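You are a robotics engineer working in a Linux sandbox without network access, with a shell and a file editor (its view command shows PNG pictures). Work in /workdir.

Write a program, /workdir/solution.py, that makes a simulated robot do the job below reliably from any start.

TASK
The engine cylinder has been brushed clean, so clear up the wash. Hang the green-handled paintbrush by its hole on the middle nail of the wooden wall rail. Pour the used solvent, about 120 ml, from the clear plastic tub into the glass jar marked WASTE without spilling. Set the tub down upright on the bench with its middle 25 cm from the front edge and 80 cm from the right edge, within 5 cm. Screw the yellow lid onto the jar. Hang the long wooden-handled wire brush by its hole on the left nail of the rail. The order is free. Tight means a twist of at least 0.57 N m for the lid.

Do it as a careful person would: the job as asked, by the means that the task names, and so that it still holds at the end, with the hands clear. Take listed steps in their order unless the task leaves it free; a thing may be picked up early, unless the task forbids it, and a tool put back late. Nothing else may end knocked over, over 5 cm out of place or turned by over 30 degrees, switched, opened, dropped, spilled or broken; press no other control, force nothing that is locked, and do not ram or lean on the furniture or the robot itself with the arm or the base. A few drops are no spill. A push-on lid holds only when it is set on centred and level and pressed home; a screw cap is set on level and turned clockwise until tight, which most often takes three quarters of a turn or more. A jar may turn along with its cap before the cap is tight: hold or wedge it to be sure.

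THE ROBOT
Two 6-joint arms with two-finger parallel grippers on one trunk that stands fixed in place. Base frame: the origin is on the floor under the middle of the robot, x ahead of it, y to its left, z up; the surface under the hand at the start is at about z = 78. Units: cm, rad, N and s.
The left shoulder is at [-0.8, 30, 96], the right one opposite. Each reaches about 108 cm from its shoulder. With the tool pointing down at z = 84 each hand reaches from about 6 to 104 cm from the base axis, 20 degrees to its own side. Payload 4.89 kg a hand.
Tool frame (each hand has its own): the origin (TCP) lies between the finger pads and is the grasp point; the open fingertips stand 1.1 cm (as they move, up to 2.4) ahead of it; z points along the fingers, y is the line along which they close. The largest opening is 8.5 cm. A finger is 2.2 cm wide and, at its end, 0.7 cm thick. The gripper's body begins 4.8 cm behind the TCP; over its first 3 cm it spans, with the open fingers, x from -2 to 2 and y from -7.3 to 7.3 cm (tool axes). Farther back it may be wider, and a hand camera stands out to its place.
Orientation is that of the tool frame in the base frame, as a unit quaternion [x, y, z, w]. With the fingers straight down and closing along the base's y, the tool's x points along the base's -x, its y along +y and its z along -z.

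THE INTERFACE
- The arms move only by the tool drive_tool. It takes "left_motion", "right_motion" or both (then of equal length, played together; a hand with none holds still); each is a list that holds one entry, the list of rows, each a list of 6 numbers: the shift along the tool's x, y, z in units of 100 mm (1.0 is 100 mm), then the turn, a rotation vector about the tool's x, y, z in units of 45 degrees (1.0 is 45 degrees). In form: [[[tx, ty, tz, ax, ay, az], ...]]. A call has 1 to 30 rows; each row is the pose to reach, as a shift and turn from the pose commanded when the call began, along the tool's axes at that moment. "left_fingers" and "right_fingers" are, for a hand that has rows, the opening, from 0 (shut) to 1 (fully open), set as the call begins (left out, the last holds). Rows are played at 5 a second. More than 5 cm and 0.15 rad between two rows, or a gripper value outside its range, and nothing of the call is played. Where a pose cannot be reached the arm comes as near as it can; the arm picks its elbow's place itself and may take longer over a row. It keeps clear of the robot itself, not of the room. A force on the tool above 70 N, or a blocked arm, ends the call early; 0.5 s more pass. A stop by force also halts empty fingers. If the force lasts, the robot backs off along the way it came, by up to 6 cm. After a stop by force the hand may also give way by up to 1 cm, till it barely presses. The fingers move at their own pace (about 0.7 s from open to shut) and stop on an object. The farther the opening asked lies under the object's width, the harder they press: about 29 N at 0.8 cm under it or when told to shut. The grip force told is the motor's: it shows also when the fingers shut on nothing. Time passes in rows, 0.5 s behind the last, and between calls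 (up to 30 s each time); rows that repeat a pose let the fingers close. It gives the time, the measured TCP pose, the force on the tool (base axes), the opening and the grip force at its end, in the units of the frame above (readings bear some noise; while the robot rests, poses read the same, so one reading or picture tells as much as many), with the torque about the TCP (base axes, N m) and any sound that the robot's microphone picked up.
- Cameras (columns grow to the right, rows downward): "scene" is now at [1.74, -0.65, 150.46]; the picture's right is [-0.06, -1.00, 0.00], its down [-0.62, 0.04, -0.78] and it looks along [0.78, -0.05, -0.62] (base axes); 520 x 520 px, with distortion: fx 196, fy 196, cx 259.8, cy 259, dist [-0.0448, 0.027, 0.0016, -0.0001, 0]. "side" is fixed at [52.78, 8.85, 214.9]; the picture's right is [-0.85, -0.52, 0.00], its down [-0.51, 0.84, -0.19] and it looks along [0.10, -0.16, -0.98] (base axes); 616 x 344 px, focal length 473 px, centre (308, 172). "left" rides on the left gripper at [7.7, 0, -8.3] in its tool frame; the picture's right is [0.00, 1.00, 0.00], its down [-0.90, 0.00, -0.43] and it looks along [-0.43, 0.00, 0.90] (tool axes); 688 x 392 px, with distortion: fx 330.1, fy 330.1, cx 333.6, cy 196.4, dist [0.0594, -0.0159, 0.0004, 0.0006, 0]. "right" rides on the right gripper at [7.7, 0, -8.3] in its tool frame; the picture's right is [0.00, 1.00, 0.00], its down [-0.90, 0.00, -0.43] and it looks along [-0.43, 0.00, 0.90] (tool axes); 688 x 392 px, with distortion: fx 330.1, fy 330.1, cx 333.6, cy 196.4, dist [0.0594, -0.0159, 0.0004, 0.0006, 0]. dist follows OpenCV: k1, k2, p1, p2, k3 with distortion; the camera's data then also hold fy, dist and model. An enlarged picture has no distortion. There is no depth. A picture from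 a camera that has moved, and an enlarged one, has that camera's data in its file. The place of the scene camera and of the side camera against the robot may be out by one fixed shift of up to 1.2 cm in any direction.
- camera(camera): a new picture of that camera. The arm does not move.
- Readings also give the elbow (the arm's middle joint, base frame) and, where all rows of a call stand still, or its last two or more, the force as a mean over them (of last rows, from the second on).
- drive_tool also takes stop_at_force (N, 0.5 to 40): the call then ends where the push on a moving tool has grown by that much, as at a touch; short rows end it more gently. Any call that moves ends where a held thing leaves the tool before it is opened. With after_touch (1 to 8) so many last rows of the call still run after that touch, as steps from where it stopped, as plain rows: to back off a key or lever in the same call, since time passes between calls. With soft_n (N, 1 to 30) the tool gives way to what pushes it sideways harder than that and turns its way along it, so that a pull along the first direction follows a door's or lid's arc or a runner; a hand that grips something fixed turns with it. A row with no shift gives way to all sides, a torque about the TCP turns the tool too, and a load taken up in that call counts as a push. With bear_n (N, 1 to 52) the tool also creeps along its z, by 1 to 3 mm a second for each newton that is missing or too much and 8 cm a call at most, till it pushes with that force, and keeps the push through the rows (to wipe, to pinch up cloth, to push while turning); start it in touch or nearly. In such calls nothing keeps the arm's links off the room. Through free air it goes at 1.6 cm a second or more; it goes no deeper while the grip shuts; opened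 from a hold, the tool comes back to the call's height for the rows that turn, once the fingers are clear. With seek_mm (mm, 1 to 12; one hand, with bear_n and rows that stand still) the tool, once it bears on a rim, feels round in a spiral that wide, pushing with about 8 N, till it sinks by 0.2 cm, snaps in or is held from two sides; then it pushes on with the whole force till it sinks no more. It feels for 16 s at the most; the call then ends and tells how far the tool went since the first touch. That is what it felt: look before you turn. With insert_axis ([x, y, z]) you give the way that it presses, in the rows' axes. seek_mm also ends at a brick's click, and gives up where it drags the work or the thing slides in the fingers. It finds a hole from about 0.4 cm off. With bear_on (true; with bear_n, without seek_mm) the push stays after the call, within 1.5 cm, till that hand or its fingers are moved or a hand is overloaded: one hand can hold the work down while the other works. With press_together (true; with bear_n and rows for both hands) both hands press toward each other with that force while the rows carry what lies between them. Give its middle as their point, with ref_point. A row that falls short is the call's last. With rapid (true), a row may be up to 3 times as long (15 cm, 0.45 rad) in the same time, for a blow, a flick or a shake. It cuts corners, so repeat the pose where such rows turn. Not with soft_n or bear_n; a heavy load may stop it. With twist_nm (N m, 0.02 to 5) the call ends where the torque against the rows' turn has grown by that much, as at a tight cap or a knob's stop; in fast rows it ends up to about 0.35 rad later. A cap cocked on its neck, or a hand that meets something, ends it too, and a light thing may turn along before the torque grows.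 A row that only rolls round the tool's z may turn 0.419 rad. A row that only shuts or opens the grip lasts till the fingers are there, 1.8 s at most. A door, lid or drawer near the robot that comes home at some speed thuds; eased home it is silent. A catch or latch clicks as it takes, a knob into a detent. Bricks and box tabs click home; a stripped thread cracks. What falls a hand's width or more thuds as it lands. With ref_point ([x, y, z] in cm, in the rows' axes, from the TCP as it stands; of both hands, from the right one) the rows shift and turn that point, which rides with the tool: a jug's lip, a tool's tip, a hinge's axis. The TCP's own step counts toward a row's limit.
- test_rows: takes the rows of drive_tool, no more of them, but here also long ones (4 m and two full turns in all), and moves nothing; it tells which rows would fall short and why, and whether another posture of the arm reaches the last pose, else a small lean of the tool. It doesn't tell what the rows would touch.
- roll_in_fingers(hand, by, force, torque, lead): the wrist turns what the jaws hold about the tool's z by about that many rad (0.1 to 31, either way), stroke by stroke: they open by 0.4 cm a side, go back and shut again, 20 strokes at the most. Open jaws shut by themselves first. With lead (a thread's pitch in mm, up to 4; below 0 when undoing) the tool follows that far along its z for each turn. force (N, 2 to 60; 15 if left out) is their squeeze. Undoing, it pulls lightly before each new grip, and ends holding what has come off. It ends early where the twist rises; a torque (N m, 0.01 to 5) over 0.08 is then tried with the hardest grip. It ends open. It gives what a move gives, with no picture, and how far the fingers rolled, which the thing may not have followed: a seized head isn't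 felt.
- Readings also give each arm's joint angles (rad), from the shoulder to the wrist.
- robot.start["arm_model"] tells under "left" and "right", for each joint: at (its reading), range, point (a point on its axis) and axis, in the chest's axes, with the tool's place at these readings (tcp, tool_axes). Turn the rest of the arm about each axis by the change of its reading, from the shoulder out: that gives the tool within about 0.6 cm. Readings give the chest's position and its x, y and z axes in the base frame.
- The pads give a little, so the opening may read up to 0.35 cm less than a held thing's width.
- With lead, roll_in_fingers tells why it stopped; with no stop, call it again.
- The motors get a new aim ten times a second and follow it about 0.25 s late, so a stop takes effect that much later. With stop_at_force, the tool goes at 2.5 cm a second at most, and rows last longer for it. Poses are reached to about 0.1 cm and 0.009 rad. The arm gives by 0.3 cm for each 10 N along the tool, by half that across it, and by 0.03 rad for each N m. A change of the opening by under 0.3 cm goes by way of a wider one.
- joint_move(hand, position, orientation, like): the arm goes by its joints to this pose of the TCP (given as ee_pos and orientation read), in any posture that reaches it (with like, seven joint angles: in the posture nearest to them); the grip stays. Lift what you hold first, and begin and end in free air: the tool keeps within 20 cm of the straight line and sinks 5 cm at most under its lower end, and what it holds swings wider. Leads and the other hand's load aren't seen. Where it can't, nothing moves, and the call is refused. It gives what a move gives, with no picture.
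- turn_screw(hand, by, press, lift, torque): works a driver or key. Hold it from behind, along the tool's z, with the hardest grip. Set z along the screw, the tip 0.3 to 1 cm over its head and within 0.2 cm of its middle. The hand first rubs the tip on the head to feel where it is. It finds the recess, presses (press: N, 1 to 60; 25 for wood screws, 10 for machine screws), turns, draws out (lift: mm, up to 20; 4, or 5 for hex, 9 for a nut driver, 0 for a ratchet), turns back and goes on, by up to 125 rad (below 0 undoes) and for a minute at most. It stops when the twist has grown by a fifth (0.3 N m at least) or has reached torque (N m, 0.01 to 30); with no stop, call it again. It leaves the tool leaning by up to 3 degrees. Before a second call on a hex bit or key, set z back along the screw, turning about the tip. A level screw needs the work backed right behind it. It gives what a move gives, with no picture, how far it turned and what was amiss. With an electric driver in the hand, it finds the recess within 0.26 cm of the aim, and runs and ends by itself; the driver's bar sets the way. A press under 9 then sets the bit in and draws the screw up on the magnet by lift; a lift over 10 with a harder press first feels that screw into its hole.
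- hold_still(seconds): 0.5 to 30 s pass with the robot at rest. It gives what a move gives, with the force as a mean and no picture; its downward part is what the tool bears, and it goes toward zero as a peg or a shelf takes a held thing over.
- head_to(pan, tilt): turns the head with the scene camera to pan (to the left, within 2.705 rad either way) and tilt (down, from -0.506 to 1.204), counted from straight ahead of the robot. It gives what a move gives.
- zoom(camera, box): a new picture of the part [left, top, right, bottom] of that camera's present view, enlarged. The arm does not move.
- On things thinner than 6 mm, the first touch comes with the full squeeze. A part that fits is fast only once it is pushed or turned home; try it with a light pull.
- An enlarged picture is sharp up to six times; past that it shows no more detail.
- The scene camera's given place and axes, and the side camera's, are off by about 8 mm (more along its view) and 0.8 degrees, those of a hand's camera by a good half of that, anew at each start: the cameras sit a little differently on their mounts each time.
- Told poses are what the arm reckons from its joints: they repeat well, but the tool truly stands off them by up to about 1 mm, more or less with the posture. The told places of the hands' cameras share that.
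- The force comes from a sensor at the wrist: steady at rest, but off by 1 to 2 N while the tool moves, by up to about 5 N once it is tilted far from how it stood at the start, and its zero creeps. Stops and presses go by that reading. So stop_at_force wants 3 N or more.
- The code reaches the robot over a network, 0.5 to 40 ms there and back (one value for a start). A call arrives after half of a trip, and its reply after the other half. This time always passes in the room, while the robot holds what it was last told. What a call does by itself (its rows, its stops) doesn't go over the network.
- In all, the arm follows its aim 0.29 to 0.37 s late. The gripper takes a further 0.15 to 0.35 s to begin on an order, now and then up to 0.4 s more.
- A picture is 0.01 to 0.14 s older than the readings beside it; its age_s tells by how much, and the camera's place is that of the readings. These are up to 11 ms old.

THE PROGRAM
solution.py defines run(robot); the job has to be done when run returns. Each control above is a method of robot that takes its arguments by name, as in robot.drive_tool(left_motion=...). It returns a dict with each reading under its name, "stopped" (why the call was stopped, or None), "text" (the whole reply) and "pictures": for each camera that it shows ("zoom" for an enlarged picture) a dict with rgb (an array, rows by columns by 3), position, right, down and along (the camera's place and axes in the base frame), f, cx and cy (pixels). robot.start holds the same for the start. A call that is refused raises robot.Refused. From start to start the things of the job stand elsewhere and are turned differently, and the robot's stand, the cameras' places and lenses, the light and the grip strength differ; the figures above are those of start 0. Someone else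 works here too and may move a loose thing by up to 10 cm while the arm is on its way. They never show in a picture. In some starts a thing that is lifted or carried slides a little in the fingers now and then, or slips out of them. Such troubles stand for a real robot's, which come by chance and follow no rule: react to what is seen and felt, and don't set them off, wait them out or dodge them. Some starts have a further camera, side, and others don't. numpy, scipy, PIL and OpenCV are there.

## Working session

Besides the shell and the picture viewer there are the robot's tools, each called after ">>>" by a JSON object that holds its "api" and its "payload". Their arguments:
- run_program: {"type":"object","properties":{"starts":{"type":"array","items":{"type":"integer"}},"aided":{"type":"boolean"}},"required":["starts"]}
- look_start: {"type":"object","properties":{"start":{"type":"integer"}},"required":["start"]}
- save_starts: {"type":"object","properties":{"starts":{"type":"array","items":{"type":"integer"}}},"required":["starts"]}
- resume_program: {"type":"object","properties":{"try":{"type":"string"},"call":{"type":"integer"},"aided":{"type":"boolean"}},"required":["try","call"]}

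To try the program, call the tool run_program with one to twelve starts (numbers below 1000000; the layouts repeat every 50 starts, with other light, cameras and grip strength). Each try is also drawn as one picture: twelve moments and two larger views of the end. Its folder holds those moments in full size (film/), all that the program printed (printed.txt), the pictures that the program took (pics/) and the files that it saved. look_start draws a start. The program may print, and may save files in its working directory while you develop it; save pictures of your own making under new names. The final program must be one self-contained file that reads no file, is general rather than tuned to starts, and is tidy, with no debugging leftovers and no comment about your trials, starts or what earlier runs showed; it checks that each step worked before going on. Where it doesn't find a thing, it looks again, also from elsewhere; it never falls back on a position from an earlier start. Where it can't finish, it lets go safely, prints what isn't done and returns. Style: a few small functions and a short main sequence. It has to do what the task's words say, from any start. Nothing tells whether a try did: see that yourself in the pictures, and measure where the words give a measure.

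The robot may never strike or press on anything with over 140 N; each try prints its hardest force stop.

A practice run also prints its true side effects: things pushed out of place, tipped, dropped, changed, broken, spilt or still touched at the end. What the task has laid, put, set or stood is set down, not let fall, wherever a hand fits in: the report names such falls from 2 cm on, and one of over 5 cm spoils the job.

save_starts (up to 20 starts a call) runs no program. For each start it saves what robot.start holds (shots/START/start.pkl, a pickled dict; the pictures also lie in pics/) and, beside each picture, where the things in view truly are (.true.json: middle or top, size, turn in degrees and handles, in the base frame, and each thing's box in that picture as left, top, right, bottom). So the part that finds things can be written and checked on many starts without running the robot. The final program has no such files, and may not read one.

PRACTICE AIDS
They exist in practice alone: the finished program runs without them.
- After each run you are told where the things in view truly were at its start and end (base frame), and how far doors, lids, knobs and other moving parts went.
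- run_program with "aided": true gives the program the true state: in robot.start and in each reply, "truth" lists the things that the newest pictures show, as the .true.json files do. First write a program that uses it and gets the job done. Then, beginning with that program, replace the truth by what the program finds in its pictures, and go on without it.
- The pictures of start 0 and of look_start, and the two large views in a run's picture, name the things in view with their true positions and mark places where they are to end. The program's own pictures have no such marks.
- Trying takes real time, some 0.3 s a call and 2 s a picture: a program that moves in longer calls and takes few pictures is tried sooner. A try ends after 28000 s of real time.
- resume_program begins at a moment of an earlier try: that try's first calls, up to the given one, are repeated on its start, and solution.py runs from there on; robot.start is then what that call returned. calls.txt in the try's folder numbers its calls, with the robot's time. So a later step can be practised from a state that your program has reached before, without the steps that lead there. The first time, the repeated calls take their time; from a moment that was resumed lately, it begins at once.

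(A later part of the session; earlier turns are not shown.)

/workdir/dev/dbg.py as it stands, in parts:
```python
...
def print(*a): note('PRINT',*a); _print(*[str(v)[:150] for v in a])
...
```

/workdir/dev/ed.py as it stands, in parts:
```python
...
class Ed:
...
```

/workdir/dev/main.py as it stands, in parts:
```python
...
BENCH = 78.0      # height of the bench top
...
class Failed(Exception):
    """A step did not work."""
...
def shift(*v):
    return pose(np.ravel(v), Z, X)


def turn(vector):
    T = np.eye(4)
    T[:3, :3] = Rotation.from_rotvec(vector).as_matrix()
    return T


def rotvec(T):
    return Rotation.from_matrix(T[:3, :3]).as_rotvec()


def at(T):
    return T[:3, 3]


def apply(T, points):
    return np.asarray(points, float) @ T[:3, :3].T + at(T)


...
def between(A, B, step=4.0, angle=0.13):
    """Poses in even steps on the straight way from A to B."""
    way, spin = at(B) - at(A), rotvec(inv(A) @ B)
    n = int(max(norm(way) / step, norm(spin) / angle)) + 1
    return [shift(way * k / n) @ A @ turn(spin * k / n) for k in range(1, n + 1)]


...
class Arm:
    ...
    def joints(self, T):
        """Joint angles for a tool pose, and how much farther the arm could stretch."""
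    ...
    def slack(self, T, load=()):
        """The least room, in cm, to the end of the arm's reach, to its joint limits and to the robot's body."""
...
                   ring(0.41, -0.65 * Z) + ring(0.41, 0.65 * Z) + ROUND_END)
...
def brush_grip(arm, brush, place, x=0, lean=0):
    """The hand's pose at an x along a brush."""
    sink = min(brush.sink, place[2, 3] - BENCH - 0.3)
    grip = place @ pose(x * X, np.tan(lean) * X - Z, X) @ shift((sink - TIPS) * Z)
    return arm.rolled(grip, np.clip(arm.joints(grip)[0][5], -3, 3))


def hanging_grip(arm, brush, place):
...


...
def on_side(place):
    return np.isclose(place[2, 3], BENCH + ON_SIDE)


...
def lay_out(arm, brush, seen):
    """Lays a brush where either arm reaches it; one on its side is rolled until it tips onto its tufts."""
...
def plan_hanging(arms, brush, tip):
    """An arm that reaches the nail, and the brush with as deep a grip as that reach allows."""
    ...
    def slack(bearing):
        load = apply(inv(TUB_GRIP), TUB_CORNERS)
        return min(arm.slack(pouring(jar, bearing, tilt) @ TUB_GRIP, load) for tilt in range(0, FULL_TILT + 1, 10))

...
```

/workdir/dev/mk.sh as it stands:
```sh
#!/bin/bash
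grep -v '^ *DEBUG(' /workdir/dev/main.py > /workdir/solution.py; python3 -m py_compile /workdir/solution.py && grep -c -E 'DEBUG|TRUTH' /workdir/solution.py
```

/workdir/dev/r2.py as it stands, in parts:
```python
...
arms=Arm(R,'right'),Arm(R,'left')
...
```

```bash
cd /workdir/dev; sed -n 520,800p main.py
```

```text
# ---------------------------------------------------------------- picking up and putting down

def take(arm, grip, opening, thinnest, thickest, aside=0 * Z):
    """Grips what lies at a pose under the hand and lifts it; the fingers come down aside of that pose and slide in."""
    arm.travel(shift(aside + 7 * Z) @ grip, opening)
    if arm.feel(shift(aside) @ grip, 6, 0.45) and arm.pose[2, 3] > grip[2, 3] + 0.3:
        raise Failed("the fingers met something on their way down")
    arm.drive(between(arm.aim, shift(-aside) @ arm.aim, 0.12))
    arm.grip(0)
    arm.taken_at = grip
    if not thinnest < arm.gap < thickest:
        raise Failed("the grip missed")
    arm.line(shift(3 * Z) @ grip, 0.5)
    arm.rise()
    if arm.gap < thinnest:
        raise Failed("it slipped out of the fingers")


def release(arm, opening):
    arm.grip(opening)
    arm.taken_at = None
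    arm.withdraw(arm.aim @ shift(-5 * Z))
    arm.rise()


def put(arm, grip):
    """Lowers what the hand holds toward a pose of the hand until it rests, and lets go."""
    if norm(at(arm.aim) - at(grip)) > 5:
        arm.hop(shift(9 * Z) @ grip)
        arm.feel(shift(2 * Z) @ grip, 5, 0.5)
    arm.feel(shift(-3.5 * Z) @ grip, 4, 0.15)
    release(arm, min(arm.gap + 2.5, OPEN))


def room(arm, grip, thing, seen, outline=()):
    """The room that a hand and the outline of its thing have; a low wrist has none over the crowded back of the bench."""
    points, wrist = np.vstack([apply(grip, HAND_OUTLINE), *outline]), apply(grip, -HAND * Z)
    gaps = [norm((points - at(seen[other]))[:, :2], axis=1).min() - other.size
            for other in seen if isinstance(other, Thing) and other is not thing]
    return min(5, 4 * arm.slack(grip), max(seen["tub's place"][0] + 10 - wrist[0], wrist[2] - BENCH - 20), *gaps)


def free_place(arm, thing, seen, hold):
    """A pose on the bench between the arms that has room for a thing, and for a hand at hold in that pose's frame."""
    outline = np.outer([-1, 0, 1], thing.size * X)
    places = [shift(seen["tub's place"] + [x, y, 0]) @ turn(Z * (np.pi + yaw)) for x in (3, -7)
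              for y in (0, 8, -8, 15, -15, 22, -22) for yaw in sorted(rad(np.arange(-180, 180, 15)), key=abs)]
    return max(places, key=lambda place: room(arm, place @ hold, thing, seen, apply(place, outline)))


# ---------------------------------------------------------------- hanging a brush

# hole, waist: the x of these on the brush; shank, lever: from the hole to the fingers, and to the point it swings about;
# bore: the hole's radius; sink: how far the fingertips go under the outline; nail: its y from the rail's middle;
# edges: those to be seen round the hole
Brush = namedtuple("Brush", "thing hole waist shank lever bore sink opening nail edges")
ROUND_END = ring(1.19, 0.1 * X, 90) + [([-x, y, 0], Y) for x in np.arange(0, 1.6, 0.15) for y in (-1.17, 1.17)]
PAINTBRUSH = Brush(GREEN_HANDLE, 4.05, -2.45, 6.5, 6.5, 0.27, 0.35, 3.0, 0, ring(0.275))
WIRE_BRUSH = Brush(WOODEN_STOCK, 12.05, 2, 7.6, 24.5, 0.41, 2.9, 4.5, 11,
                   ring(0.41, -0.65 * Z) + ring(0.41, 0.65 * Z) + ROUND_END)
LEAN = rad(7)     # of a hand on a brush, so that its camera looks straight through the hole
THREADED = 2.6    # how far a hole is pushed past the nail's tip


def brush_grip(arm, brush, place, x=0, lean=0):
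    """The hand's pose at an x along a brush."""
    sink = min(brush.sink, place[2, 3] - BENCH - 0.3)
    grip = place @ pose(x * X, np.tan(lean) * X - Z, X) @ shift((sink - TIPS) * Z)
    return arm.rolled(grip, np.clip(arm.joints(grip)[0][5], -3, 3))


def hanging_grip(arm, brush, place):
    return brush_grip(arm, brush, place, brush.hole - brush.shank, LEAN)


def lengthwise(arm, thing, place):
    """A pose that looks down along the whole length of a brush, which shows best on which face it lies."""
    views = [place @ turn(Z * angle) @ pose([thing.size - 3, 0, thing.size + 15], -Z, X) for angle in (0, np.pi)]
    return arm.drawn_in(max(views, key=lambda T: min(arm.slack(T), 3) - 0.1 * abs(arm.joints(T)[0][5])))


def find_brush(arms, thing, seen):
    """Looks for a brush with one hand, then the other; gives the arm that is over it."""
    for arm in sorted(arms, key=lambda arm: arm.sign * seen[thing][1, 3]) if thing in seen else arms:
        try:
            if arm.sign * approach(arm, thing, seen, lambda place: lengthwise(arm, thing, place))[1, 3] < 12:
                return arm
        except Failed as trouble:
            print(f"With the {arm.side} hand: {trouble}")
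        arm.park()
    raise Failed(f"the {thing.name} is not to be found within reach")


def on_side(place):
    return np.isclose(place[2, 3], BENCH + ON_SIDE)


def find_tufts(picture, place):
    """For the wire brush on its side: its pose with the right end forward, and the sign of the y that its tufts are at."""
    def ripple(choice):
        strip = picture.flatten(choice[0] @ shift(-7, 2 * choice[1], 0), 4, 10)[34:47].mean(axis=(0, 2))
        return np.abs(np.fft.rfft(strip * np.hanning(len(strip))))[9:14].max()

    return max(((place @ turn(Z * angle), side) for angle in (0, np.pi) for side in (1, -1)), key=ripple)


def lay_out(arm, brush, seen):
    """Lays a brush where either arm reaches it; one on its side is rolled until it tips onto its tufts."""
    place = seen[brush.thing]
    place, tufts = find_tufts(arm.look(), place) if on_side(place) else (place, 0)
    waist = place @ shift(brush.waist * X)
    grips = [brush_grip(arm, brush._replace(sink=0.5) if tufts else brush, waist @ turn(Z * angle), 0, lean)
             for lean in rad([0, 20, -20, 35, -35]) for angle in (0, np.pi)]
    grip = max(grips, key=lambda T: min(arm.slack(T), arm.slack(shift(7 * Z) @ T), 3))
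    hold = shift(3.5 * Z) @ turn(-X * tufts * rad(70)) @ inv(place) @ grip
    goal = free_place(arm, brush.thing, seen, hold)
    take(arm, grip, brush.opening, 0.8, 2.8)
    put(arm, goal @ hold)
    seen[brush.thing] = goal


def take_brush(arm, brush, seen):
    """Picks a brush up; gives the pose of its hole in the tool frame, with z through the hole."""
    place = approach(arm, brush.thing, seen, lambda place: shift(14 * Z) @ hanging_grip(arm, brush, place))
    if on_side(place):
        lay_out(arm, brush, seen)
        raise Failed("it lay on its side")
    grip = hanging_grip(arm, brush, place)
    take(arm, grip, brush.opening, 0.8, 2.8)
    return inv(grip) @ place @ pose([brush.hole, 0, 0.3], -Z, X)


def sight_hole(arm, brush, hole):
    """The pose of the held brush's hole as it is now: the brush may have slid or swung in the fingers."""
    if arm.gap < 0.5:
        raise Failed("it slipped out of the fingers")
    picture, pivot = arm.zoom(at(arm.pose @ hole), 2.8), apply(hole, -brush.lever * X)
    for window in (2, 0.6, 0.3):
        found = apply(inv(arm.pose), sight(picture, arm.pose @ hole, brush.edges, window))
        hole = pose(found, np.cross(found - pivot, Y), found - pivot)
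    return hole


def nail_frame(arm, tip, hole):
    """The most upright pose of a hole on a nail's tip that the arm can push home, and the slack that this leaves."""
    frames = [shift(tip) @ turn(Z * arm.sign * yaw) @ pose(0 * tip, NAIL_AXIS, Z) @ turn(-Z * arm.sign * roll)
              for roll, yaw in rad([(15, 0), (22, 0), (30, 0), (35, 3), (40, 6), (45, 8)])]
    slacks = [min(arm.slack(frame @ shift(THREADED * Z) @ inv(hole)), 1.2) for frame in frames]
    return frames[np.argmax(slacks)], max(slacks)


def plan_hanging(arms, brush, tip):
    """An arm that reaches the nail, and the brush with as deep a grip as that reach allows."""
    for sink in np.linspace(brush.sink, brush.sink / 2, 5):
        hole = shift((TIPS - sink) * Z) @ turn(-Y * LEAN) @ shift(brush.shank, 0, -0.3)
        for arm in reversed(arms) if brush.nail > 0 else arms:
            if nail_frame(arm, tip, hole)[1] > 0.6:
                return arm, brush._replace(sink=sink)
    raise Failed("the nail is out of reach")


def straighten(arm, hole, nail):
    """Swings the wire brush's heavy end up to the wall, which eases it back if it has drooped in the fingers."""
    swing = [nail @ shift(-4 * Z) @ turn(Y * angle) for angle in rad(np.arange(-10, 40, 1.5))]
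    path = [T @ inv(hole) for T in swing
            if apply(T, [-WIRE_BRUSH.lever, 0, 3.7])[0] < nail[0, 3] + TIP_TO_WALL and arm.slack(T @ inv(hole)) > 0.3]
    arm.travel(shift(-8 * X) @ path[0])
    arm.drive(between(arm.aim, path[0], 1) + path, stop_at_force=8)


def thread(arm, brush, hole, tip):
    """Slips the hole of the held brush over a nail; tells whether it went on."""
    def before(distance):
        return nail @ shift(-distance * Z) @ inv(hole)

    nail, _ = nail_frame(arm, tip, hole)
    arm.travel(before(24))
    if brush.thing is WOODEN_STOCK:
        straighten(arm, hole, nail)
    arm.travel(shift(6 * Z) @ before(10))
    hole = sight_hole(arm, brush, hole)
    nail, slack = nail_frame(arm, tip, hole)
    if slack < -0.3 or norm(rotvec(hole)) > rad(25):
        raise Failed("it has swung too far in the fingers")
    nail = placed(nail, sight_nail(arm, tip, before(5), 1.2))
    arm.line(before(2), 1)
    hole = sight_hole(arm, brush, hole)
    for _ in range(4):
        miss = at(inv(nail) @ arm.pose @ hole) * [1, 1, 0]
        if norm(miss) < 0.05:
            break
        arm.drive([shift(-nail[:3, :3] @ miss) @ arm.aim] * 4)
    arm.feel(shift(-nail[:3, 2] * at(inv(nail) @ arm.pose @ hole)[2]) @ arm.aim, 4, 0.2)
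    arm.feel(shift(NAIL_AXIS * THREADED) @ arm.aim, 4, 0.2)
    offset = at(arm.pose @ sight_hole(arm, brush, hole)) - at(nail)
    DEBUG(offset, at(hole), np.degrees(rotvec(hole)))
    if offset @ NAIL_AXIS > THREADED - 1.3 and norm(np.cross(offset, NAIL_AXIS)) < brush.bore + 0.1:
        return True
    arm.withdraw(before(3))
    return False


def hangs(picture, brush, tip):
    """Whether a picture shows the brush's handle coming down from a nail."""
    below = picture.flatten(pose(tip + THREADED * NAIL_AXIS - 7 * Z, X, Y), 4, 4)[10:23]
    profile = brush.thing.colour(below, 4).mean(0)
    DEBUG(profile.max(), np.median(profile))
    return profile.max() - np.median(profile) > 0.5


def fetch_brush(arms, brush, seen, tip):
    """Gets a brush into a hand that reaches its nail; gives that arm and the hole's pose in its tool frame."""
    near, place = find_brush(arms, brush.thing, seen), seen[brush.thing]
    arm, brush = plan_hanging(arms, brush, tip)
    if on_side(place) or min(arm.slack(shift(z * Z) @ hanging_grip(arm, brush, place)) for z in (0, 14)) < 0.6:
        lay_out(near, brush, seen)
    if arm is not near:
        near.park()
    return arm, take_brush(arm, brush, seen)


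def hang_on(arms, seen, brush, tip):
    arm, hole = fetch_brush(arms, brush, seen, tip)
    roll = arm.joints(nail_frame(arm, tip, hole)[0] @ inv(hole))[0][5]
    arm.travel(arm.rolled(pose([60, tip[1] - 15 * arm.sign, CRUISE], -Z, X), roll))
    if not any(thread(arm, brush, hole, tip) for _ in range(2)):
        raise Failed("the hole did not go over the nail")
    for opening in (3.5, 5, 6.5, OPEN):
        arm.grip(opening)
    arm.taken_at = None
    arm.withdraw(shift(-3 * X) @ arm.aim)
    arm.line(arm.aim @ shift(-15 * Z), 1)
    if not hangs(arm.look(), brush, tip):
        raise Failed("it is not seen hanging on the nail")
    arm.park()


def hang(arms, seen, brush):
    guess = seen["rail"] + brush.nail * Y - NAIL_LENGTH * NAIL_AXIS
    scout, view = arms[int(guess[1] > 0)], pose(guess, NAIL_AXIS, -Z) @ shift(-4, 0, -18)
    scout.travel(view @ shift(8 * X))
    tip = None if hangs(scout.look(), brush, guess) else sight_nail(scout, guess, view, 3.5)
    scout.park()
    if tip is not None:
        hang_on(arms, seen, brush, tip)
    del seen[brush.thing]


# ---------------------------------------------------------------- emptying the tub

TUB_CORNERS = np.array([[x, y, z] for x in (-7.8, 0, 7.8) for y in (-5.4, 5.4) for z in (0, -TUB_HEIGHT)])
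TUB_GRIP = pose([-7.1, 0, -1.1], np.tan(rad(8)) * X - Z, -Y)    # on a sloping end wall
TUB_LIP = shift(6.7, -4.4, 0) @ turn(-Z * rad(45))              # the far corner, on the camera's side
SOLVENT_LEVEL = 4.0                                             # under the rim
FULL_TILT = 90


def pouring(jar, bearing, tilt):
    """The tub's pose when tipped by tilt degrees over its far corner, close above the jar's mouth."""
    lift = JAR_MOUTH - JAR_RING + np.interp(tilt, [0, 45, 80], [8.5, 5.2, 2.4])
    return shift(at(jar)) @ turn(Z * bearing) @ shift(-0.8, 0, lift) @ turn(Y * rad(tilt)) @ inv(TUB_LIP)


def best_pour(arm, jar):
    """The slack and bearing of the way of pouring that leaves the arm and the tub the most room."""
    def slack(bearing):
        load = apply(inv(TUB_GRIP), TUB_CORNERS)
        return min(arm.slack(pouring(jar, bearing, tilt) @ TUB_GRIP, load) for tilt in range(0, FULL_TILT + 1, 10))

    return max((slack(bearing), bearing) for bearing in rad(np.arange(0, 360, 10)))


def take_tub(arm, seen):
    def grip(place):
        ends = [place @ turn(Z * angle) @ TUB_GRIP for angle in (0, np.pi)]
        return max(ends, key=lambda T: min(arm.slack(T), 1) * 20 - T[0, 3])

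    approach(arm, TUB, seen)
    take(arm, grip(approach(arm, TUB, seen, lambda place: shift(12 * Z) @ grip(place))), 3.2, 0.12, 1.2)
```

```bash
cd /workdir/dev; sed -n 800,1070p main.py; cat ed.py f.sh ev.sh r2.py
```

```text
    take(arm, grip(approach(arm, TUB, seen, lambda place: shift(12 * Z) @ grip(place))), 3.2, 0.12, 1.2)


def tub_slide(arm):
    """How far the held tub has slid down the fingers, judged by the solvent's level on its far wall."""
    wall = arm.pose @ inv(TUB_GRIP) @ pose([1.5, 4.4, -SOLVENT_LEVEL - 1.5], Y, X)
    tint = olive(arm.look().flatten(wall, 3.5, 10)).mean(1)
    steps = np.convolve(tint, [1] * 8 + [-1] * 8, "valid") / 8
    DEBUG(steps.max(), (np.argmax(steps) - 12) / 10)
    return max(np.argmax(steps) - 12, 0) / 10 if steps.max() > 0.25 else 0


def pour(arm, seen):
    def ready(jar):
        return shift(3 * Z) @ pouring(jar, best_pour(arm, jar)[1], 0) @ TUB_GRIP

    if not track(arm, JAR, seen, lambda jar: shift(14 * Z) @ ready(jar)) or not track(arm, JAR, seen, ready):
        raise Failed("the jar is no longer where it was")
    slack, bearing = best_pour(arm, seen[JAR])
    if slack < 0:
        raise Failed("there is no room to pour")
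    arm.travel(shift(3 * Z) @ pouring(seen[JAR], bearing, 0) @ TUB_GRIP)
    slide = tub_slide(arm)
    if slide > 2.3:
        raise Failed("the tub has slid too far in the fingers")
    path = [pouring(seen[JAR], bearing, tilt) @ TUB_GRIP @ shift(-slide * Z) for tilt in range(FULL_TILT + 1)]
    arm.line(path[0], 1)
    stopped = arm.drive(path[:24:3] + path[24:] + path[-1:] * 15)
    reached = np.argmin([norm(rotvec(inv(arm.aim) @ T)) for T in path])
    seen["poured"] = reached > FULL_TILT - 3
    back = [shift(2 * Z) @ T for T in path[reached:0:-4] + path[:1]]
    arm.follow(between(arm.aim, back[0], 1) + back)
    if stopped:
        raise Failed(f"the pour was cut short ({stopped})")


def stand_tub(arm, seen):
    """Sets the held tub on its place, turned so that it and the hand keep clear of the other things."""
    places = [shift(seen["tub's place"] + TUB_HEIGHT * Z) @ turn(Z * yaw) for yaw in rad(np.arange(0, 360, 30))]
    seen[TUB] = max(places, key=lambda place: room(arm, place @ TUB_GRIP, TUB, seen, apply(place, TUB_CORNERS)))
    put(arm, seen[TUB] @ TUB_GRIP)


def empty_tub(arms, seen):
    arm = arms[0]
    approach(arm, JAR, seen)
    take_tub(arm, seen)
    if not seen.get("poured"):
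        pour(arm, seen)
    stand_tub(arm, seen)
    tub = approach(arm, TUB, seen)
    if norm((at(tub) - seen["tub's place"])[:2]) > 3:
        raise Failed("the tub stands off its place")
    seen["poured"] = np.median(olive(arm.look().flatten(shift(-5 * Z) @ tub, 2.5, 4))) < 0.85
    if not seen["poured"]:
        raise Failed("there is solvent left in the tub")


# ---------------------------------------------------------------- closing the jar

# The lid is as wide as the open hand, so the fingers slide onto it from one side, and turn it by pressing on its top.
LID_GRIP = shift(1.1, 0, 0)
SLANT_GRIP = shift(0.9, 0, -0.4) @ turn(-Y * rad(43))
TIPPING = pose(4.8 * Z, -Z, X) @ turn(Y * rad(76))
SNUG, TIGHT, FIRM = 0.2, 0.57, 0.78    # N m: the twist of a lid that is run down, the one asked for, the one to aim at


def lid_frame(arm, middle, roll=0):
    """A pose in the middle of the lid's top, with z down."""
    return arm.rolled(pose(middle, -Z, X), roll)


def lid_grip(arm, seen, hold):
    """A pose of the hand, at hold in a lid frame, that keeps clear of the other things."""
    grips = [lid_frame(arm, at(seen[LID]), roll) @ hold for roll in sorted(rad(np.arange(-160, 161, 20)), key=abs)]
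    return max(grips, key=lambda grip: room(arm, grip, LID, seen))


def take_lid(arm, seen, hold):
    grip = lid_grip(arm, seen, hold)
    take(arm, grip, OPEN, 7.5, 8.7, 1.4 * unit((at(grip) - at(seen[LID])) * [1, 1, 0]))


def upside_down(picture, lid):
    """Whether the lid shows the shade along the inside of its rim."""
    light, radius = picture.flatten(lid, 4, 10)[..., 1], np.hypot(*grid(4, 10))
    DEBUG(np.median(light[np.abs(radius - 3.75) < 0.25]) / np.median(light[radius < 2.5]))
    return np.median(light[np.abs(radius - 3.75) < 0.25]) < 0.87 * np.median(light[radius < 2.5])


def turn_over(arm, seen):
    """Takes the lid from aslant and stands it on its edge, leaning so that it tips onto its other face."""
    arm.hop(shift(14 * Z) @ lid_grip(arm, seen, SLANT_GRIP))
    take_lid(arm, seen, SLANT_GRIP)
    seen[LID] = free_place(arm, LID, seen, TIPPING)
    put(arm, seen[LID] @ TIPPING)


def lid_slide(arm):
    """How far the held lid sits from its proper place along the tool's x, judged by its near edge."""
    underside = arm.pose @ shift(LID_RADIUS - LID_GRIP[0, 3], 0, 1.4)
    strip = tinged_yellow(arm.look().flatten(underside, 1.5, 40))[50:71].mean(0)
    return (np.argmax(strip < 0.5) - 60) / 40


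def set_lid(arm, seen):
    """Picks the lid up and seats it on the jar's neck."""
    def seat(jar):
        return lid_frame(arm, [*jar[:2, 3], BENCH + LID_SEAT]) @ LID_GRIP

    approach(arm, JAR, seen)
    approach(arm, LID, seen, lambda _: shift(16 * Z) @ lid_grip(arm, seen, LID_GRIP))
    if upside_down(arm.look(), seen[LID]):
        turn_over(arm, seen)
        raise Failed("it lay upside down")
    take_lid(arm, seen, LID_GRIP)
    if not track(arm, JAR, seen, lambda jar: seat(jar) @ shift(-6, 0, -11)):
        raise Failed("the jar is no longer where it was")
    slide = lid_slide(arm)
    DEBUG(slide, apply(inv(arm.pose), TRUTH['lid']['centre']) + [1.1, 0, -0.7] if TRUTH else '')
    if abs(slide) > 1:
        raise Failed("the lid has shifted in the fingers")
    seated = seat(seen[JAR]) @ shift(-slide * X)
    arm.line(shift(2.2 * Z) @ seated, 1.5)
    touched = arm.feel(shift(-1 * Z) @ seated, 4, 0.12)
    if arm.pose[2, 3] > seated[2, 3] + 0.4:
        arm.drive([arm.aim] * 3, bear_n=4, seek_mm=8)
        arm.aim = placed(arm.aim, at(arm.pose))
    if not touched or arm.pose[2, 3] > seated[2, 3] + 0.4:
        raise Failed("the lid did not go over the neck")
    seen[LID_ON_JAR] = arm.pose @ shift(slide * X) @ inv(LID_GRIP)
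    arm.grip(OPEN)
    arm.withdraw(arm.aim @ shift(1.2 * X))
    release(arm, OPEN)


def bear_down(arm, rest, push):
    """Nudges the hand until it pushes straight down with so many newtons."""
    for _ in range(14):
        excess = arm.force - rest - push * Z
        if abs(excess[2]) < 3.5 and norm(excess[:2]) < 7:
            return
        arm.drive(between(arm.aim, shift(np.clip(excess * [0.008, 0.008, 0.025], -0.7, 0.7)) @ arm.aim, 0.2))


def wedge(arm, jar, distance):
    """The pose of an open hand that has a distance to go till both its fingertips lie against the jar's side."""
    out = arm.outward(at(jar))
    return pose([*jar[:2, 3], BENCH + 8.8] - (3.7 + distance) * out, np.tan(rad(52)) * out - Z, -Z)


def steady(arm, jar):
    """Wedges the jar between the open fingers and keeps pushing."""
    arm.line(wedge(arm, jar, 1.5), 1)
    if not arm.feel(wedge(arm, jar, -1), 4, 0.15):
        raise Failed("the fingers did not meet the jar")
    arm.drive([arm.aim] * 10, bear_n=7, bear_on=True, insert_axis=list(arm.outward(at(jar)) @ arm.aim[:3, :3]))


def tighten(arm, lid, helper=None):
    """Turns the lid clockwise under two fingertips until it is firm or slips; gives the greatest twist it took."""
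    start = shift(3.5 * Z) @ lid
    arm.hop(start, 5.5)
    rest, no_twist = arm.force, arm.moment[2]
    if not arm.feel(shift(Z) @ lid, 6, 0.15):
        raise Failed("the fingers did not meet the lid")
    if helper:
        bear_down(arm, rest, 59)
        steady(helper, lid)
    twists, turned = [SNUG if helper else 0], 0
    while turned < (0.7 if helper else 5.6) and max(twists) < FIRM:
        push, step = (30, 0.2) if max(twists) < SNUG else (59, 0.04)
        bear_down(arm, rest, push)
        arm.drive([arm.aim @ turn(Z * step * part) for part in (0.5, 1)])
        turned += step
        twists.append(arm.moment[2] - no_twist)
        if max(twists[:-5], default=0) > max(SNUG, max(twists) - 0.04):
            break
    if helper:
        helper.withdraw(wedge(helper, lid, 6))
    arm.withdraw(placed(arm.aim, at(start)))
    arm.grip(OPEN)
    DEBUG(turned, np.array(twists[-14:]))
    return max(twists)


def close_jar(arms, seen):
    right, left = arms
    if LID_ON_JAR not in seen or not track(right, LID_ON_JAR, seen, grip=OPEN):
        set_lid(right, seen)
    lid = approach(right, LID_ON_JAR, seen)
    twist = tighten(right, lid_frame(right, at(lid), -2.9))
    if SNUG < twist < FIRM - 0.08:
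        lid = approach(right, LID_ON_JAR, seen)
        lid = pose(at(lid), -Z, left.outward(at(lid))) @ turn(-0.3 * Z)
        right.hop(shift(12 * Z) @ lid)
        left.hop(wedge(left, lid, 8), OPEN)
        twist = max(twist, tighten(right, lid, left))
    if twist < TIGHT + 0.05:
        raise Failed(f"the lid took a twist of only {twist:.2f} N m")


# ---------------------------------------------------------------- the job

def survey(arms, seen):
    """Calibrates the hand cameras, and finds the lid, the jar, the tub's place, the rail and the wire brush."""
    right, left = arms
    for arm in (left, right):
        arm.park()
        grey = np.median(arm.look().rgb[:250] * arm.cast, axis=(0, 1))
        arm.cast = grey / grey.mean()
    calibrate(right, seen)
    edge = -bench_edge(right, np.array([64, -45, BENCH]), -Y, X)
    approach(right, JAR, seen)
    right.park()
    calibrate(left, seen)
    front = -bench_edge(left, np.array([50, 12, BENCH]), -X, -Y)
    seen["tub's place"] = np.array([front + 25, edge + 80, BENCH])
    seen["rail"] = find_rail(left)
    DEBUG(seen["rail"], seen["tub's place"])
    find_brush(arms[::-1], WOODEN_STOCK, seen).park()


def recover(arm):
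    """Backs away from the wall, puts back what the hand still holds, and parks."""
    for _ in range(3):
        try:
            if arm.aim[0, 2] > 0.7 and arm.aim[0, 3] > 80:
                arm.line(shift(-15 * X) @ arm.aim, 1)
            if arm.taken_at is not None:
                arm.grip(0)
                if arm.gap > 0.12:
                    put(arm, arm.taken_at)
                arm.taken_at = None
            arm.park()
            return
        except (Failed, arm.robot.Refused) as trouble:
            print(f"Could not clear the {arm.side} hand: {trouble}")


def attempt(what, step, arms, *args):
    """Tries a step again and again; tells whether it worked."""
    for _ in range(14):
        try:
            step(arms, *args)
            return True
        except (Failed, arms[0].robot.Refused) as trouble:
            print(f"Trouble with {what}: {trouble}")
            for arm in arms:
                recover(arm)
    return False


def run(robot):
    arms, seen = (Arm(robot, "right"), Arm(robot, "left")), {}
    ready = attempt("looking around", survey, arms, seen)
    paintbrush = ready and attempt("the paintbrush", hang, arms, seen, PAINTBRUSH)
    wire_brush = ready and attempt("the wire brush", hang, arms, seen, WIRE_BRUSH)
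    tub = paintbrush and attempt("the tub", empty_tub, arms, seen)
    lid = tub and attempt("the lid", close_jar, arms, seen)
    for arm in reversed(arms):
        recover(arm)
    results = {"hanging the paintbrush": paintbrush, "hanging the wire brush": wire_brush,
               "emptying the tub and setting it down": tub, "screwing the lid on": lid}
    undone = [what for what, done in results.items() if not done]
    print("Not done: " + ", ".join(undone) if undone else "The wash is cleared up.")
import re
class Ed:
    def __init__(s,f='main.py'): s.f=f; s.s=open(f).read()
    def __enter__(s): return s
    def __exit__(s,t,*a):
        if t is None: compile(s.s,s.f,'exec'); open(s.f,'w').write(s.s)
    def r(s,a,b):
        assert s.s.count(a)==1,(s.s.count(a),a); s.s=s.s.replace(a,b)
    def fn(s,name,text):
        m=re.search(r'^( *)def '+name+r'\(.*\n(?:(?:\1 +.*)?\n)*',s.s+'\n',re.M); assert m,name
        body=m.group(0); tail=body[len(body.rstrip('\n')):]
        s.s=(s.s[:m.start()]+(text.strip('\n')+tail if text.strip() else '')+s.s[m.end():]).rstrip('\n')+'\n'
#!/bin/bash
# f.sh 034s12 from to : compact log lines of calls from..to
awk -F'[][]' -v a=$2 -v b=$3 '$2>=a&&$2<=b' /workdir/runs/${1/s/_start}/log.txt | sed 's/locate //; s/  */ /g; s/stopped in row [0-9]* ([a-z]* hand): //; s/the force on the tool changed by as much.*/touch/; s/; the commanded.*//; s/(.inhand., array(/h/; s/))$//; s/,//g; s/ Mz [-0-9.]*//; s/ t [0-9.]*//; s/PRINT Trouble with/!/; s/the [a-z]* arm did not get through//; s/the held thing left the tool/LEFT/' | cut -c1-${4:-120}
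#!/bin/bash
# events: troubles with context
grep -B${2:-3} -E 'PRINT (Trouble|Could)' /workdir/runs/${1/s/_start}/log.txt | sed 's/locate //; s/  */ /g; s/stopped in row [0-9]* (.* hand): //; s/the force on the tool changed by as much.*/touch/; s/; the commanded.*//; s/(.inhand., array(/h/; s/,//g; s/ Mz [-0-9.]*//; s/PRINT Trouble with/!/; s/the [a-z]* arm did not get through//' | grep -v '^--' | cut -c1-130
import builtins; builtins.DEBUG=lambda *a:None
from main import *
import pickle
class R: start=pickle.load(open('../shots/0/start.pkl','rb'))
arms=Arm(R,'right'),Arm(R,'left')
if __name__=='__main__':
  for arm,tip in ((arms[1],[102.3,4,130.8]),(arms[0],[102.3,3,130.8]),(arms[1],[97.3,4,130.8])):
    tip=np.array(tip); print(arm.side,tip)
    for sink in (0.35,2.2,2.9):
        hole=pose([6.5,0,2.9-sink],[-0.122,0,1],X)
        print(' sink',sink)
        for yaw in (0,5,10,15):
            print('   yaw',yaw,*['%5.1f'%arm.slack(shift(tip)@turn(Z*arm.sign*rad(yaw))@pose(0*tip,NAIL_AXIS,Z)@turn(-Z*arm.sign*rad(roll))@shift(THREADED*Z)@inv(hole)) for roll in (15,30,45,55,65,75,90)])
```

```bash
cd /workdir/dev; ./mk.sh; cat ../runs/048_start177/state.txt | cut -c1-40; ./f.sh 048s177 215 275 170
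```

```text
0
0 looking around|({}, [([[1.0, 0.0, 0.0,
55 the paintbrush|({'lid': [[1.0, 0.0, 0
102 the wire brush|({'lid': [[1.0, 0.0, 
465 the tub|({'lid': [[1.0, 0.0, 0.0, 42
508 the lid|({'lid': [[1.0, 0.0, 0.0, 42
[215] # sight 0.79 1.07
[216] . l 29 [42.01 58.04 121.88] F [0.1 0.6 0.4] gap 0.00 29.50
[217] . l 30 [30.35 13.77 107.68] F [0.0 0.5 -0.1] gap 8.51 0.00
[218] . l 3 [30.35 13.77 107.68] F [-0.1 0.6 0.1] gap 8.51 0.00
[219] wire brush 13 c 0.69 ok [29.17 33.3 79. ] err 0.59 0.69 0.49
[220] . l 30 [35.03 29.91 107.36] F [-0.2 0.3 1.1] gap 8.51 0.10
[221] . l 24 [37.73 39.1 107.21] F [0.2 -0.3 0.5] gap 8.51 0.10
[222] . l 3 [37.73 39.1 107.21] F [0.3 -0.1 0.4] gap 8.51 0.10
[223] wire brush 13 c 0.85 ok [29.01 33.51 79. ] err 0.66 0.85 0.45
[224] . l 30 [26.85 32.03 104.21] F [-0.3 0.6 -0.2] gap 8.51 0.00
[225] . l 11 [25.57 31.18 103.85] F [-0.7 1.1 0.5] gap 8.51 0.10
[226] . l 7 [25.43 31.08 94.69] F [-0.3 0.9 0.3] gap 8.51 0.10
[227] wire brush 13 c 0.78 ok [29.13 33.41 79. ] err 0.47 0.78 0.43
[228] . l 7 [25.61 30.99 87.72] F [0.0 0.8 0.2] gap 4.51 0.00
[229] . l 17 [25.65 31.01 82.57] F [-0.6 0.3 0.2] gap 4.51 0.00 !! left hand out of reach approached as far as the arm can: row 13 (row 13: the arm would meet the robot's
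[230] . l 1 [25.65 31.01 82.57] F [-0.6 0.3 0.6] gap 4.51 0.10
[231] . l 4 [25.65 31.01 82.57] F [-0.4 0.3 0.3] gap 0.00 33.00
[231] ! the wire brush: the grip missed
[232] . r 5 [42.01 -57.98 122.01] F [0.4 0.8 -0.3] gap 8.51 0.00
[233] . l 4 [25.65 31.01 82.57] F [-0.8 0.4 0.3] gap 0.00 33.70
[234] . l 14 [25.55 30.99 105.79] F [-0.8 0.7 0.2] gap 0.00 33.30
[235] . l 19 [41.98 58.05 122.01] F [-0.3 0.8 0.1] gap 0.00 33.30
[236] . l 29 [79.04 8.96 129.87] F [1.9 0.6 3.4] gap 0.00 32.80
[237] # hangs 0.00 0.00
[238] . l 8 [80.39 5.96 137.62] F [2.1 0.6 3.3] gap 0.00 33.00
[239] # sight 0.74 1.07
[240] . l 7 [80.44 12.0 137.63] F [2.2 0.0 3.5] gap 0.00 33.70
[241] # sight 0.77 1.07
[242] . l 29 [41.99 58.0 121.87] F [0.0 0.4 0.2] gap 0.00 33.00
[243] . l 30 [37.78 39.49 107.46] F [-0.2 0.8 0.4] gap 8.51 0.00
[244] . l 5 [37.68 39.17 107.13] F [-0.1 0.6 0.6] gap 8.51 0.00
[245] . l 3 [37.68 39.17 107.35] F [-0.4 0.5 0.5] gap 8.51 0.00
[246] wire brush 13 c 0.85 ok [29.07 33.52 79. ] err 0.65 0.85 0.44
[247] . l 30 [26.87 32.0 104.37] F [-0.5 0.9 -0.1] gap 8.51 0.00
[248] . l 11 [25.6 31.14 104.0] F [-0.3 0.5 0.5] gap 8.51 0.10
[249] . l 7 [25.58 31.18 94.71] F [-0.4 0.3 0.0] gap 8.51 0.10
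[250] wire brush 13 c 0.78 ok [29.24 33.46 79. ] err 0.46 0.78 0.43
[251] . l 7 [25.78 31.11 87.79] F [-0.2 -0.1 0.2] gap 4.51 0.00
[252] . l 17 [25.83 31.05 82.37] F [0.1 -0.2 0.6] gap 4.51 0.00 !! left hand out of reach approached as far as the arm can: row 14 (row 14: the arm would meet the robot's
[253] . l 1 [25.82 31.05 82.37] F [0.0 0.2 0.4] gap 4.51 0.10
[254] . l 4 [25.82 31.05 82.37] F [-0.3 0.3 0.4] gap 0.00 33.00
[254] ! the wire brush: the grip missed
[255] . r 5 [42.01 -57.98 122.01] F [0.2 0.4 -0.5] gap 8.51 0.00
[256] . l 4 [25.82 31.05 82.37] F [-0.1 0.0 0.9] gap 0.00 33.50
[257] . l 14 [25.71 31.06 105.6] F [-0.7 0.5 -0.1] gap 0.00 33.20
[258] . l 19 [41.98 58.06 122.0] F [-0.3 0.5 0.4] gap 0.00 33.10
[259] . l 29 [78.99 8.96 129.89] F [1.9 0.2 3.4] gap 0.00 32.60
[260] # hangs 0.00 0.00
[261] . l 8 [80.49 5.98 137.59] F [1.6 0.5 3.4] gap 0.00 32.50
[262] # sight 0.75 1.07
[263] . l 7 [80.52 11.99 137.61] F [2.6 0.5 3.2] gap 0.00 33.80
[264] # sight 0.78 1.07
[265] . l 29 [42.12 58.01 121.82] F [0.1 0.7 0.8] gap 0.00 32.60
[266] . l 30 [37.83 39.56 107.59] F [0.1 0.8 0.3] gap 8.51 0.00
[267] . l 5 [37.81 39.26 107.4] F [-0.2 0.5 0.1] gap 8.51 0.00
[268] . l 3 [37.81 39.26 107.4] F [0.2 0.4 -0.4] gap 8.51 0.00
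[269] wire brush 13 c 0.85 ok [29.07 33.49 79. ] err 0.66 0.85 0.45
[270] . l 30 [26.78 32.02 104.4] F [-0.1 0.3 0.0] gap 8.51 0.10
[271] . l 11 [25.56 31.16 104.06] F [-0.5 0.6 -0.5] gap 8.51 0.10
[272] . l 7 [25.57 31.17 94.7] F [-0.7 0.4 0.0] gap 8.51 0.00
[273] wire brush 13 c 0.79 ok [29.21 33.48 79. ] err 0.47 0.79 0.43
[274] . l 7 [25.71 31.09 87.76] F [0.3 1.1 0.6] gap 4.51 0.00
[275] . l 17 [25.76 31.09 82.4] F [-0.5 0.3 0.5] gap 4.51 0.10 !! left hand out of reach approached as far as the arm can: row 13 (row 13: the arm would meet the robot's 
```

```bash
cd /workdir/dev; grep -h -o "the arm would meet[^)]*)" ../runs/*/log.txt | sort | uniq -c | sort -rn | head; grep -h "the arm would meet" ../runs/0[34]*/log.txt | cut -c1-70 | awk '{print $3,$7,$8,$9}' | sort | uniq | head -60; grep -l test_rows *.py; ls ../runs/048_start177/ ../runs/048_start177/film; sed -n '229,230p' ../runs/048_start177/calls.txt | cut -c1-600
```

```text
      7 the arm would meet the robot's body; short by 0.4 cm and 0.0 rad)
      2 the arm would meet the robot's body; short by 0.3 cm and 0.0 rad)
      1 the arm would meet the robot's body; short by 0.7 cm and 0.0 rad)
      1 the arm would meet the robot's body; short by 0.5 cm and 0.0 rad)
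l [25.65, 31.01, 82.57]
l [25.68, 31.0, 82.42]
l [25.71, 31.08, 82.47]
l [25.73, 31.06, 82.4]
l [25.74, 31.11, 82.48]
l [25.74, 31.13, 82.45]
l [25.76, 31.05, 82.42]
l [25.76, 31.07, 82.36]
l [25.76, 31.09, 82.4]
l [25.77, 31.04, 82.42]
l [25.83, 31.05, 82.37]
../runs/048_start177/:
calls.txt
film
film.png
log.txt
pics
printed.txt
solution.py
state.txt

../runs/048_start177/film:
00_0s.png
01_35s.png
02_86s.png
03_134s.png
04_235s.png
05_337s.png
06_520s.png
07_730s.png
08_906s.png
09_1066s.png
10_1314s.png
11_1513s.png
229 613.7 s drive_tool
230 614.6 s drive_tool
```

```bash
cd /workdir/dev; cat > t22.py <<'E'
from r2 import *
import json,glob
l=arms[1]
place=shift(29.13,33.41,79)@turn(Z*np.arctan2(31.0-33.41,25.6-29.13))
b=WIRE_BRUSH
g=hanging_grip(l,b,place); print(at(g),l.slack(g),l.slack(shift(14*Z)@g), apply(g,[10,0,-9]), l.joints(g))
waist=place@shift(b.waist*X)
for lean in (0,20,-20,35,-35):
    print(lean,[round(min(l.slack(T),l.slack(shift(7*Z)@T)),1) for T in [brush_grip(l,b,waist@turn(Z*a),0,rad(lean)) for a in (0,np.pi)]])
E
python3 t22.py; ls ../shots | wc -l; cat ../shots/0/pics/000_scene.true.json | head -c 1500
```

```text
[25.6259351  31.0177064  80.68732846] 1.0451754279591974 1.334533836399494 [18.33453384 26.03972423 90.83893726] (array([-0.19411473, -0.37891883,  2.80774123,  2.3164424 ,  1.5227681 ,
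        0.40221716]), np.float64(67.74081995451246))
0 [np.float64(0.5), np.float64(0.5)]
20 [np.float64(3.9), np.float64(-2.4)]
-20 [np.float64(-2.4), np.float64(3.5)]
35 [np.float64(6.6), np.float64(-6.8)]
-35 [np.float64(-6.8), np.float64(2.0)]
50
{"time_s": 0.0, "things": [{"name": "pale bristled brush", "centre": [79.3, -27.4, 84.1], "size": [18.9, 4.2, 1.2], "yaw": 54.0, "tilt": 1, "foot_top_z": [83.4, 84.7], "box": [284, 257, 320, 274]}, {"name": "middle nail", "top": [99.5, -7.0, 130.4], "size": [1.2, 4.4], "yaw": -90.0}, {"name": "wash tub", "centre": [84.7, -27.8, 80.7], "size": [15.0, 10.2, 5.5], "yaw": -144.0, "tilt": 0, "foot_top_z": [78.0, 83.5], "box": [285, 252, 317, 278]}, {"name": "waste jar", "centre": [56.9, -25.2, 84.9], "size": [10.0, 10.0, 13.8], "yaw": 166.0, "tilt": 0, "foot_top_z": [78.0, 91.8], "box": [296, 282, 323, 318]}, {"name": "wash bench", "top": [62.2, -5.0, 78.0], "size": [158.0, 79.5], "yaw": -90.0}, {"name": "wire brush", "centre": [67.6, 16.3, 80.0], "size": [26.6, 3.0, 4.0], "yaw": 94.0, "tilt": 0, "foot_top_z": [78.0, 82.0], "handles": [[68.1, 8.7, 81.3]], "box": [187, 285, 245, 298]}, {"name": "left nail", "top": [99.5, 4.0, 130.4], "size": [1.2, 4.4], "yaw": -90.0}]}
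```

```bash
cd /workdir/dev; cat > t23.py <<'E'
from r2 import *
import json,glob
out=[]
for s in range(50):
    T={}
    for f in glob.glob(f'../shots/{s}/pics/*.true.json'):
        for t in json.load(open(f))['things']: T[t['name']]=t
    row=[s]
    for b,n,nail,off,h in ((PAINTBRUSH,'pale bristled brush','middle nail',3.5,6.1),(WIRE_BRUSH,'wire brush','left nail',0,3.4)):
        t=T[n]; place=shift(*t['centre'][:2],BENCH+h)@turn(Z*rad(t['yaw']+180))@shift(off*X)
        tip=np.array(T[nail]['top'])+[-2.2,0,0.4]
        arm,bb=plan_hanging(arms,b,tip)
        row+=[arm.side[0],*[round(float(arm.slack(shift(z*Z)@hanging_grip(arm,bb,place))),1) for z in (0,14)]]
    out.append(row)
for r in out:
    if min(r[2],r[3],r[5],r[6])<6: print(r)
E
python3 t23.py
```

```text
[3, 'l', -1.3, -4.9, 'l', 7.3, 13.9]
[4, 'l', -6.8, -10.1, 'l', 9.1, 11.2]
[5, 'r', 8.4, 8.4, 'l', 3.6, 3.6]
[9, 'r', 8.4, 8.4, 'l', 1.0, 1.0]
[12, 'r', 8.4, 5.8, 'l', 9.9, 12.5]
[13, 'r', 8.4, 5.8, 'l', 8.6, 16.0]
[15, 'r', 8.5, 4.7, 'l', 8.9, 15.5]
[17, 'r', 8.5, 4.7, 'l', 7.7, 9.4]
[18, 'r', 8.7, 7.8, 'l', 1.3, 1.3]
[19, 'r', 8.5, 4.7, 'l', 8.3, 8.7]
[24, 'r', 8.5, 4.7, 'l', 1.0, 1.0]
[41, 'r', 8.4, 5.8, 'l', 8.8, 9.3]
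[44, 'r', 8.5, 4.7, 'l', 7.9, 10.4]
[47, 'r', 8.5, 8.5, 'l', 2.3, 2.3]
[49, 'l', -6.8, -10.1, 'l', 6.8, 7.3]
```

```bash
cd /workdir/dev; cat > /tmp/x.py <<'E'
def run(robot):
    for d in (0.5,1.4):
        r=robot.test_rows(left_motion=[[[-0.122*d*k/4,0,d*k/4,0,0,0] for k in range(1,5)]])
        print({k:(v if k!='pictures' else list(v)) for k,v in r.items()})
E
cp /tmp/x.py ../solution.py
```

```text
(no output)
```

>>> {"api": "resume_program", "payload": {"try": "048_start177", "call": 227}}

```text
start 177: the program ran to its end; ended at 606 s after 2 calls; force stops 0; side effects: none; picture: runs/050_start177/film.png
truly, at the start (base frame, cm): pale bristled brush middle [79.3, -22.4, 84.1], turned 54.0 degrees; middle nail top [99.5, -2.0, 130.4], turned -90.0 degrees; wash tub middle [84.7, -22.8, 80.7], turned -144.0 degrees; waste jar middle [54.7, -31.3, 84.9], turned -81.0 degrees; wash bench top [62.2, 0.0, 78.0], turned -90.0 degrees; wire brush middle [64.1, 4.9, 80.0], turned 89.0 degrees; left nail top [99.5, 9.0, 130.4], turned -90.0 degrees
truly, at the end (base frame, cm): pale bristled brush middle [99.5, -2.0, 122.8], turned -179.0 degrees; middle nail top [99.5, -2.0, 130.4], turned -90.0 degrees; wash tub middle [84.7, -22.8, 80.7], turned -144.0 degrees; waste jar middle [54.7, -31.3, 84.9], turned -81.0 degrees; wash bench top [62.2, 0.0, 78.0], turned -90.0 degrees; wire brush middle [29.4, 33.8, 79.8], turned 34.0 degrees; left nail top [99.5, 9.0, 130.4], turned -90.0 degrees; vice jaw middle [21.9, -69.0, 85.0], slid to 0.0 (shut 0.0, open 8.0); sooty piston middle [64.5, 50.0, 81.9], turned -50.0 degrees
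truly, parts that move: parts scale tare button slides from 0 (shut) to 2 (open) mm: -0 at the start, -0 to -0 on the way, -0 at the end; vice jaw slides from 0 (shut) to 80 (open) mm: 0 at the start, 0 to 0 on the way, 0 at the end; top spares chest drawer slides from 0 (shut) to 315 (open) mm: 0 at the start, 0 to 0 on the way, 0 at the end
{'stopped': None, 'text': 'every row is in reach', 'every row is in reach': '', 'pictures': []}
{'stopped': None, 'text': "left hand would fall short: row 4 (row 4: the arm would meet the robot's body; short by 2.2 cm and 0.0 rad; no clear posture reaches the last pose from here; it does with the tool turned by [-0.14, 0.209, 0.0] rad about the base axes)", 'left hand would fall short': "row 4 (row 4: the arm would meet the robot's body; short by 2.2 cm and 0.0 rad; no clear posture reaches the last pose from here; it does with the tool turned by [-0.14, 0.209, 0.0] rad about the base axes)", 'pictures': []}
```

```bash
cd /workdir/dev; python3 - <<'E'
from ed import Ed
with Ed() as e:
    e.r('''    def drive(self, path, grip=None, **options):''','''    def motion(self, path):
        rows = [[*(at(D) / 10), *(rotvec(D) / rad(45))] for D in inv(self.aim) @ np.array(path)]
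        return {f"{self.side}_motion": [rows]}

    def reaches(self, T):
        """Whether the robot finds all of the straight way to a nearby pose within reach."""
        return "fall short" not in self.robot.test_rows(**self.motion(between(self.aim, T)))["text"]

    def drive(self, path, grip=None, **options):''')
    e.r('''            rows = [[*(at(D) / 10), *(rotvec(D) / rad(45))] for D in inv(self.aim) @ np.array(part)]
            reply = self.robot.drive_tool(**{f"{self.side}_motion": [rows]}, **options)
''','''            turns = norm(rotvec(inv(self.aim) @ part[-1])) > 0.008
            reply = self.robot.drive_tool(**self.motion(part), **options)
''')
    e.r('''self.pose if norm(rows[-1][3:]) > 0.01 else''','''self.pose if turns else''')
    e.r('''    if on_side(place):
        lay_out(arm, brush, seen)
        raise Failed("it lay on its side")
    grip = hanging_grip(arm, brush, place)
''','''    grip = hanging_grip(arm, brush, place)
    if on_side(place) or not arm.reaches(grip):
        lay_out(arm, brush, seen)
        raise Failed("it lay awkwardly and had to be laid out first")
''')
    e.r('''ARM_BASE)) < 95:''','''ARM_BASE)) < 100:''')
E
for r in 042 045 048; do for d in ../runs/${r}_start*; do n=$(grep -c 'PRINT Trouble' $d/log.txt); [ $n -gt 0 ] && { echo "== $d"; grep 'PRINT Trouble' $d/log.txt | sed 's/PRINT Trouble with//; s/the [a-z]* arm did not get through//' | cut -c1-110 | head -4; }; done; done
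```

```text
== ../runs/042_start152
[129]  the wire brush: it has swung too far in the fingers
[158]  the wire brush: the grip missed
[189]  the wire brush: it has swung too far in the fingers
[242]  the wire brush: it is not seen hanging on the nail
== ../runs/042_start154
[97]  the paintbrush: the grip missed
[127]  the paintbrush:  (stopped in row 11 (left hand): the held thing left the tool; the commanded pose is no
== ../runs/042_start155
[124]  the wire brush: the grip missed
[213]  the tub:  (stopped in row 9 (right hand): the held thing left the tool; the commanded pose is now the m
== ../runs/042_start159
[130]  the wire brush: it has swung too far in the fingers
== ../runs/042_start161
[185]  the tub:  (stopped in row 9 (right hand): the held thing left the tool; the commanded pose is now the m
[204]  the tub:  (stopped in row 12 (right hand): the held thing left the tool; the commanded pose is now the 
== ../runs/045_start153
[96]  the paintbrush: the fingers met something on their way down
[124]  the paintbrush:  (stopped in row 12 (left hand): the held thing left the tool; the commanded pose is no
[150]  the paintbrush:  (stopped in row 9 (left hand): the held thing left the tool; the commanded pose is now
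[219]  the wire brush:  (stopped in row 22 (left hand): the held thing left the tool; the commanded pose is no
== ../runs/045_start162
[212]  the lid:  (stopped in row 13 (right hand): the held thing left the tool; the commanded pose is now the 
[246]  the lid: it lay upside down
== ../runs/045_start163
[128]  the wire brush:  (stopped in row 9 (left hand): the held thing left the tool; the commanded pose is now
[167]  the wire brush: it lies on its side
[185]  the wire brush: it lies on its side
[204]  the wire brush: it lies on its side
== ../runs/045_start168
[127]  the wire brush:  (stopped in row 27 (left hand): the held thing left the tool; the commanded pose is no
[160]  the wire brush:  (stopped in row 10 (left hand): the held thing left the tool; the commanded pose is no
[207]  the wire brush: the wire brush is nowhere to be seen
[252]  the wire brush: the wire brush is nowhere to be seen
== ../runs/045_start173
[138]  the wire brush:  (stopped in row 7 (left hand): the held thing left the tool; the commanded pose is now
== ../runs/048_start174
[124]  the wire brush:  (stopped in row 13 (left hand): the held thing left the tool; the commanded pose is no
== ../runs/048_start177
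[128]  the wire brush:  (stopped in row 8 (left hand): the held thing left the tool; the commanded pose is now
[182]  the wire brush:  (stopped in row 15 (left hand): the held thing left the tool; the commanded pose is no
[206]  the wire brush:  (stopped in row 21 (left hand): the held thing left the tool; the commanded pose is no
[231]  the wire brush: the grip missed
== ../runs/048_start180
[123]  the wire brush:  (stopped in row 8 (left hand): the held thing left the tool; the commanded pose is now
== ../runs/048_start184
[125]  the wire brush:  (stopped in row 10 (left hand): the held thing left the tool; the commanded pose is no
[158]  the wire brush: it slipped out of the fingers
[221]  the wire brush: the wire brush is not to be found within reach
== ../runs/048_start185
[121]  the wire brush:  (stopped in row 9 (left hand): the held thing left the tool; the commanded pose is now
```

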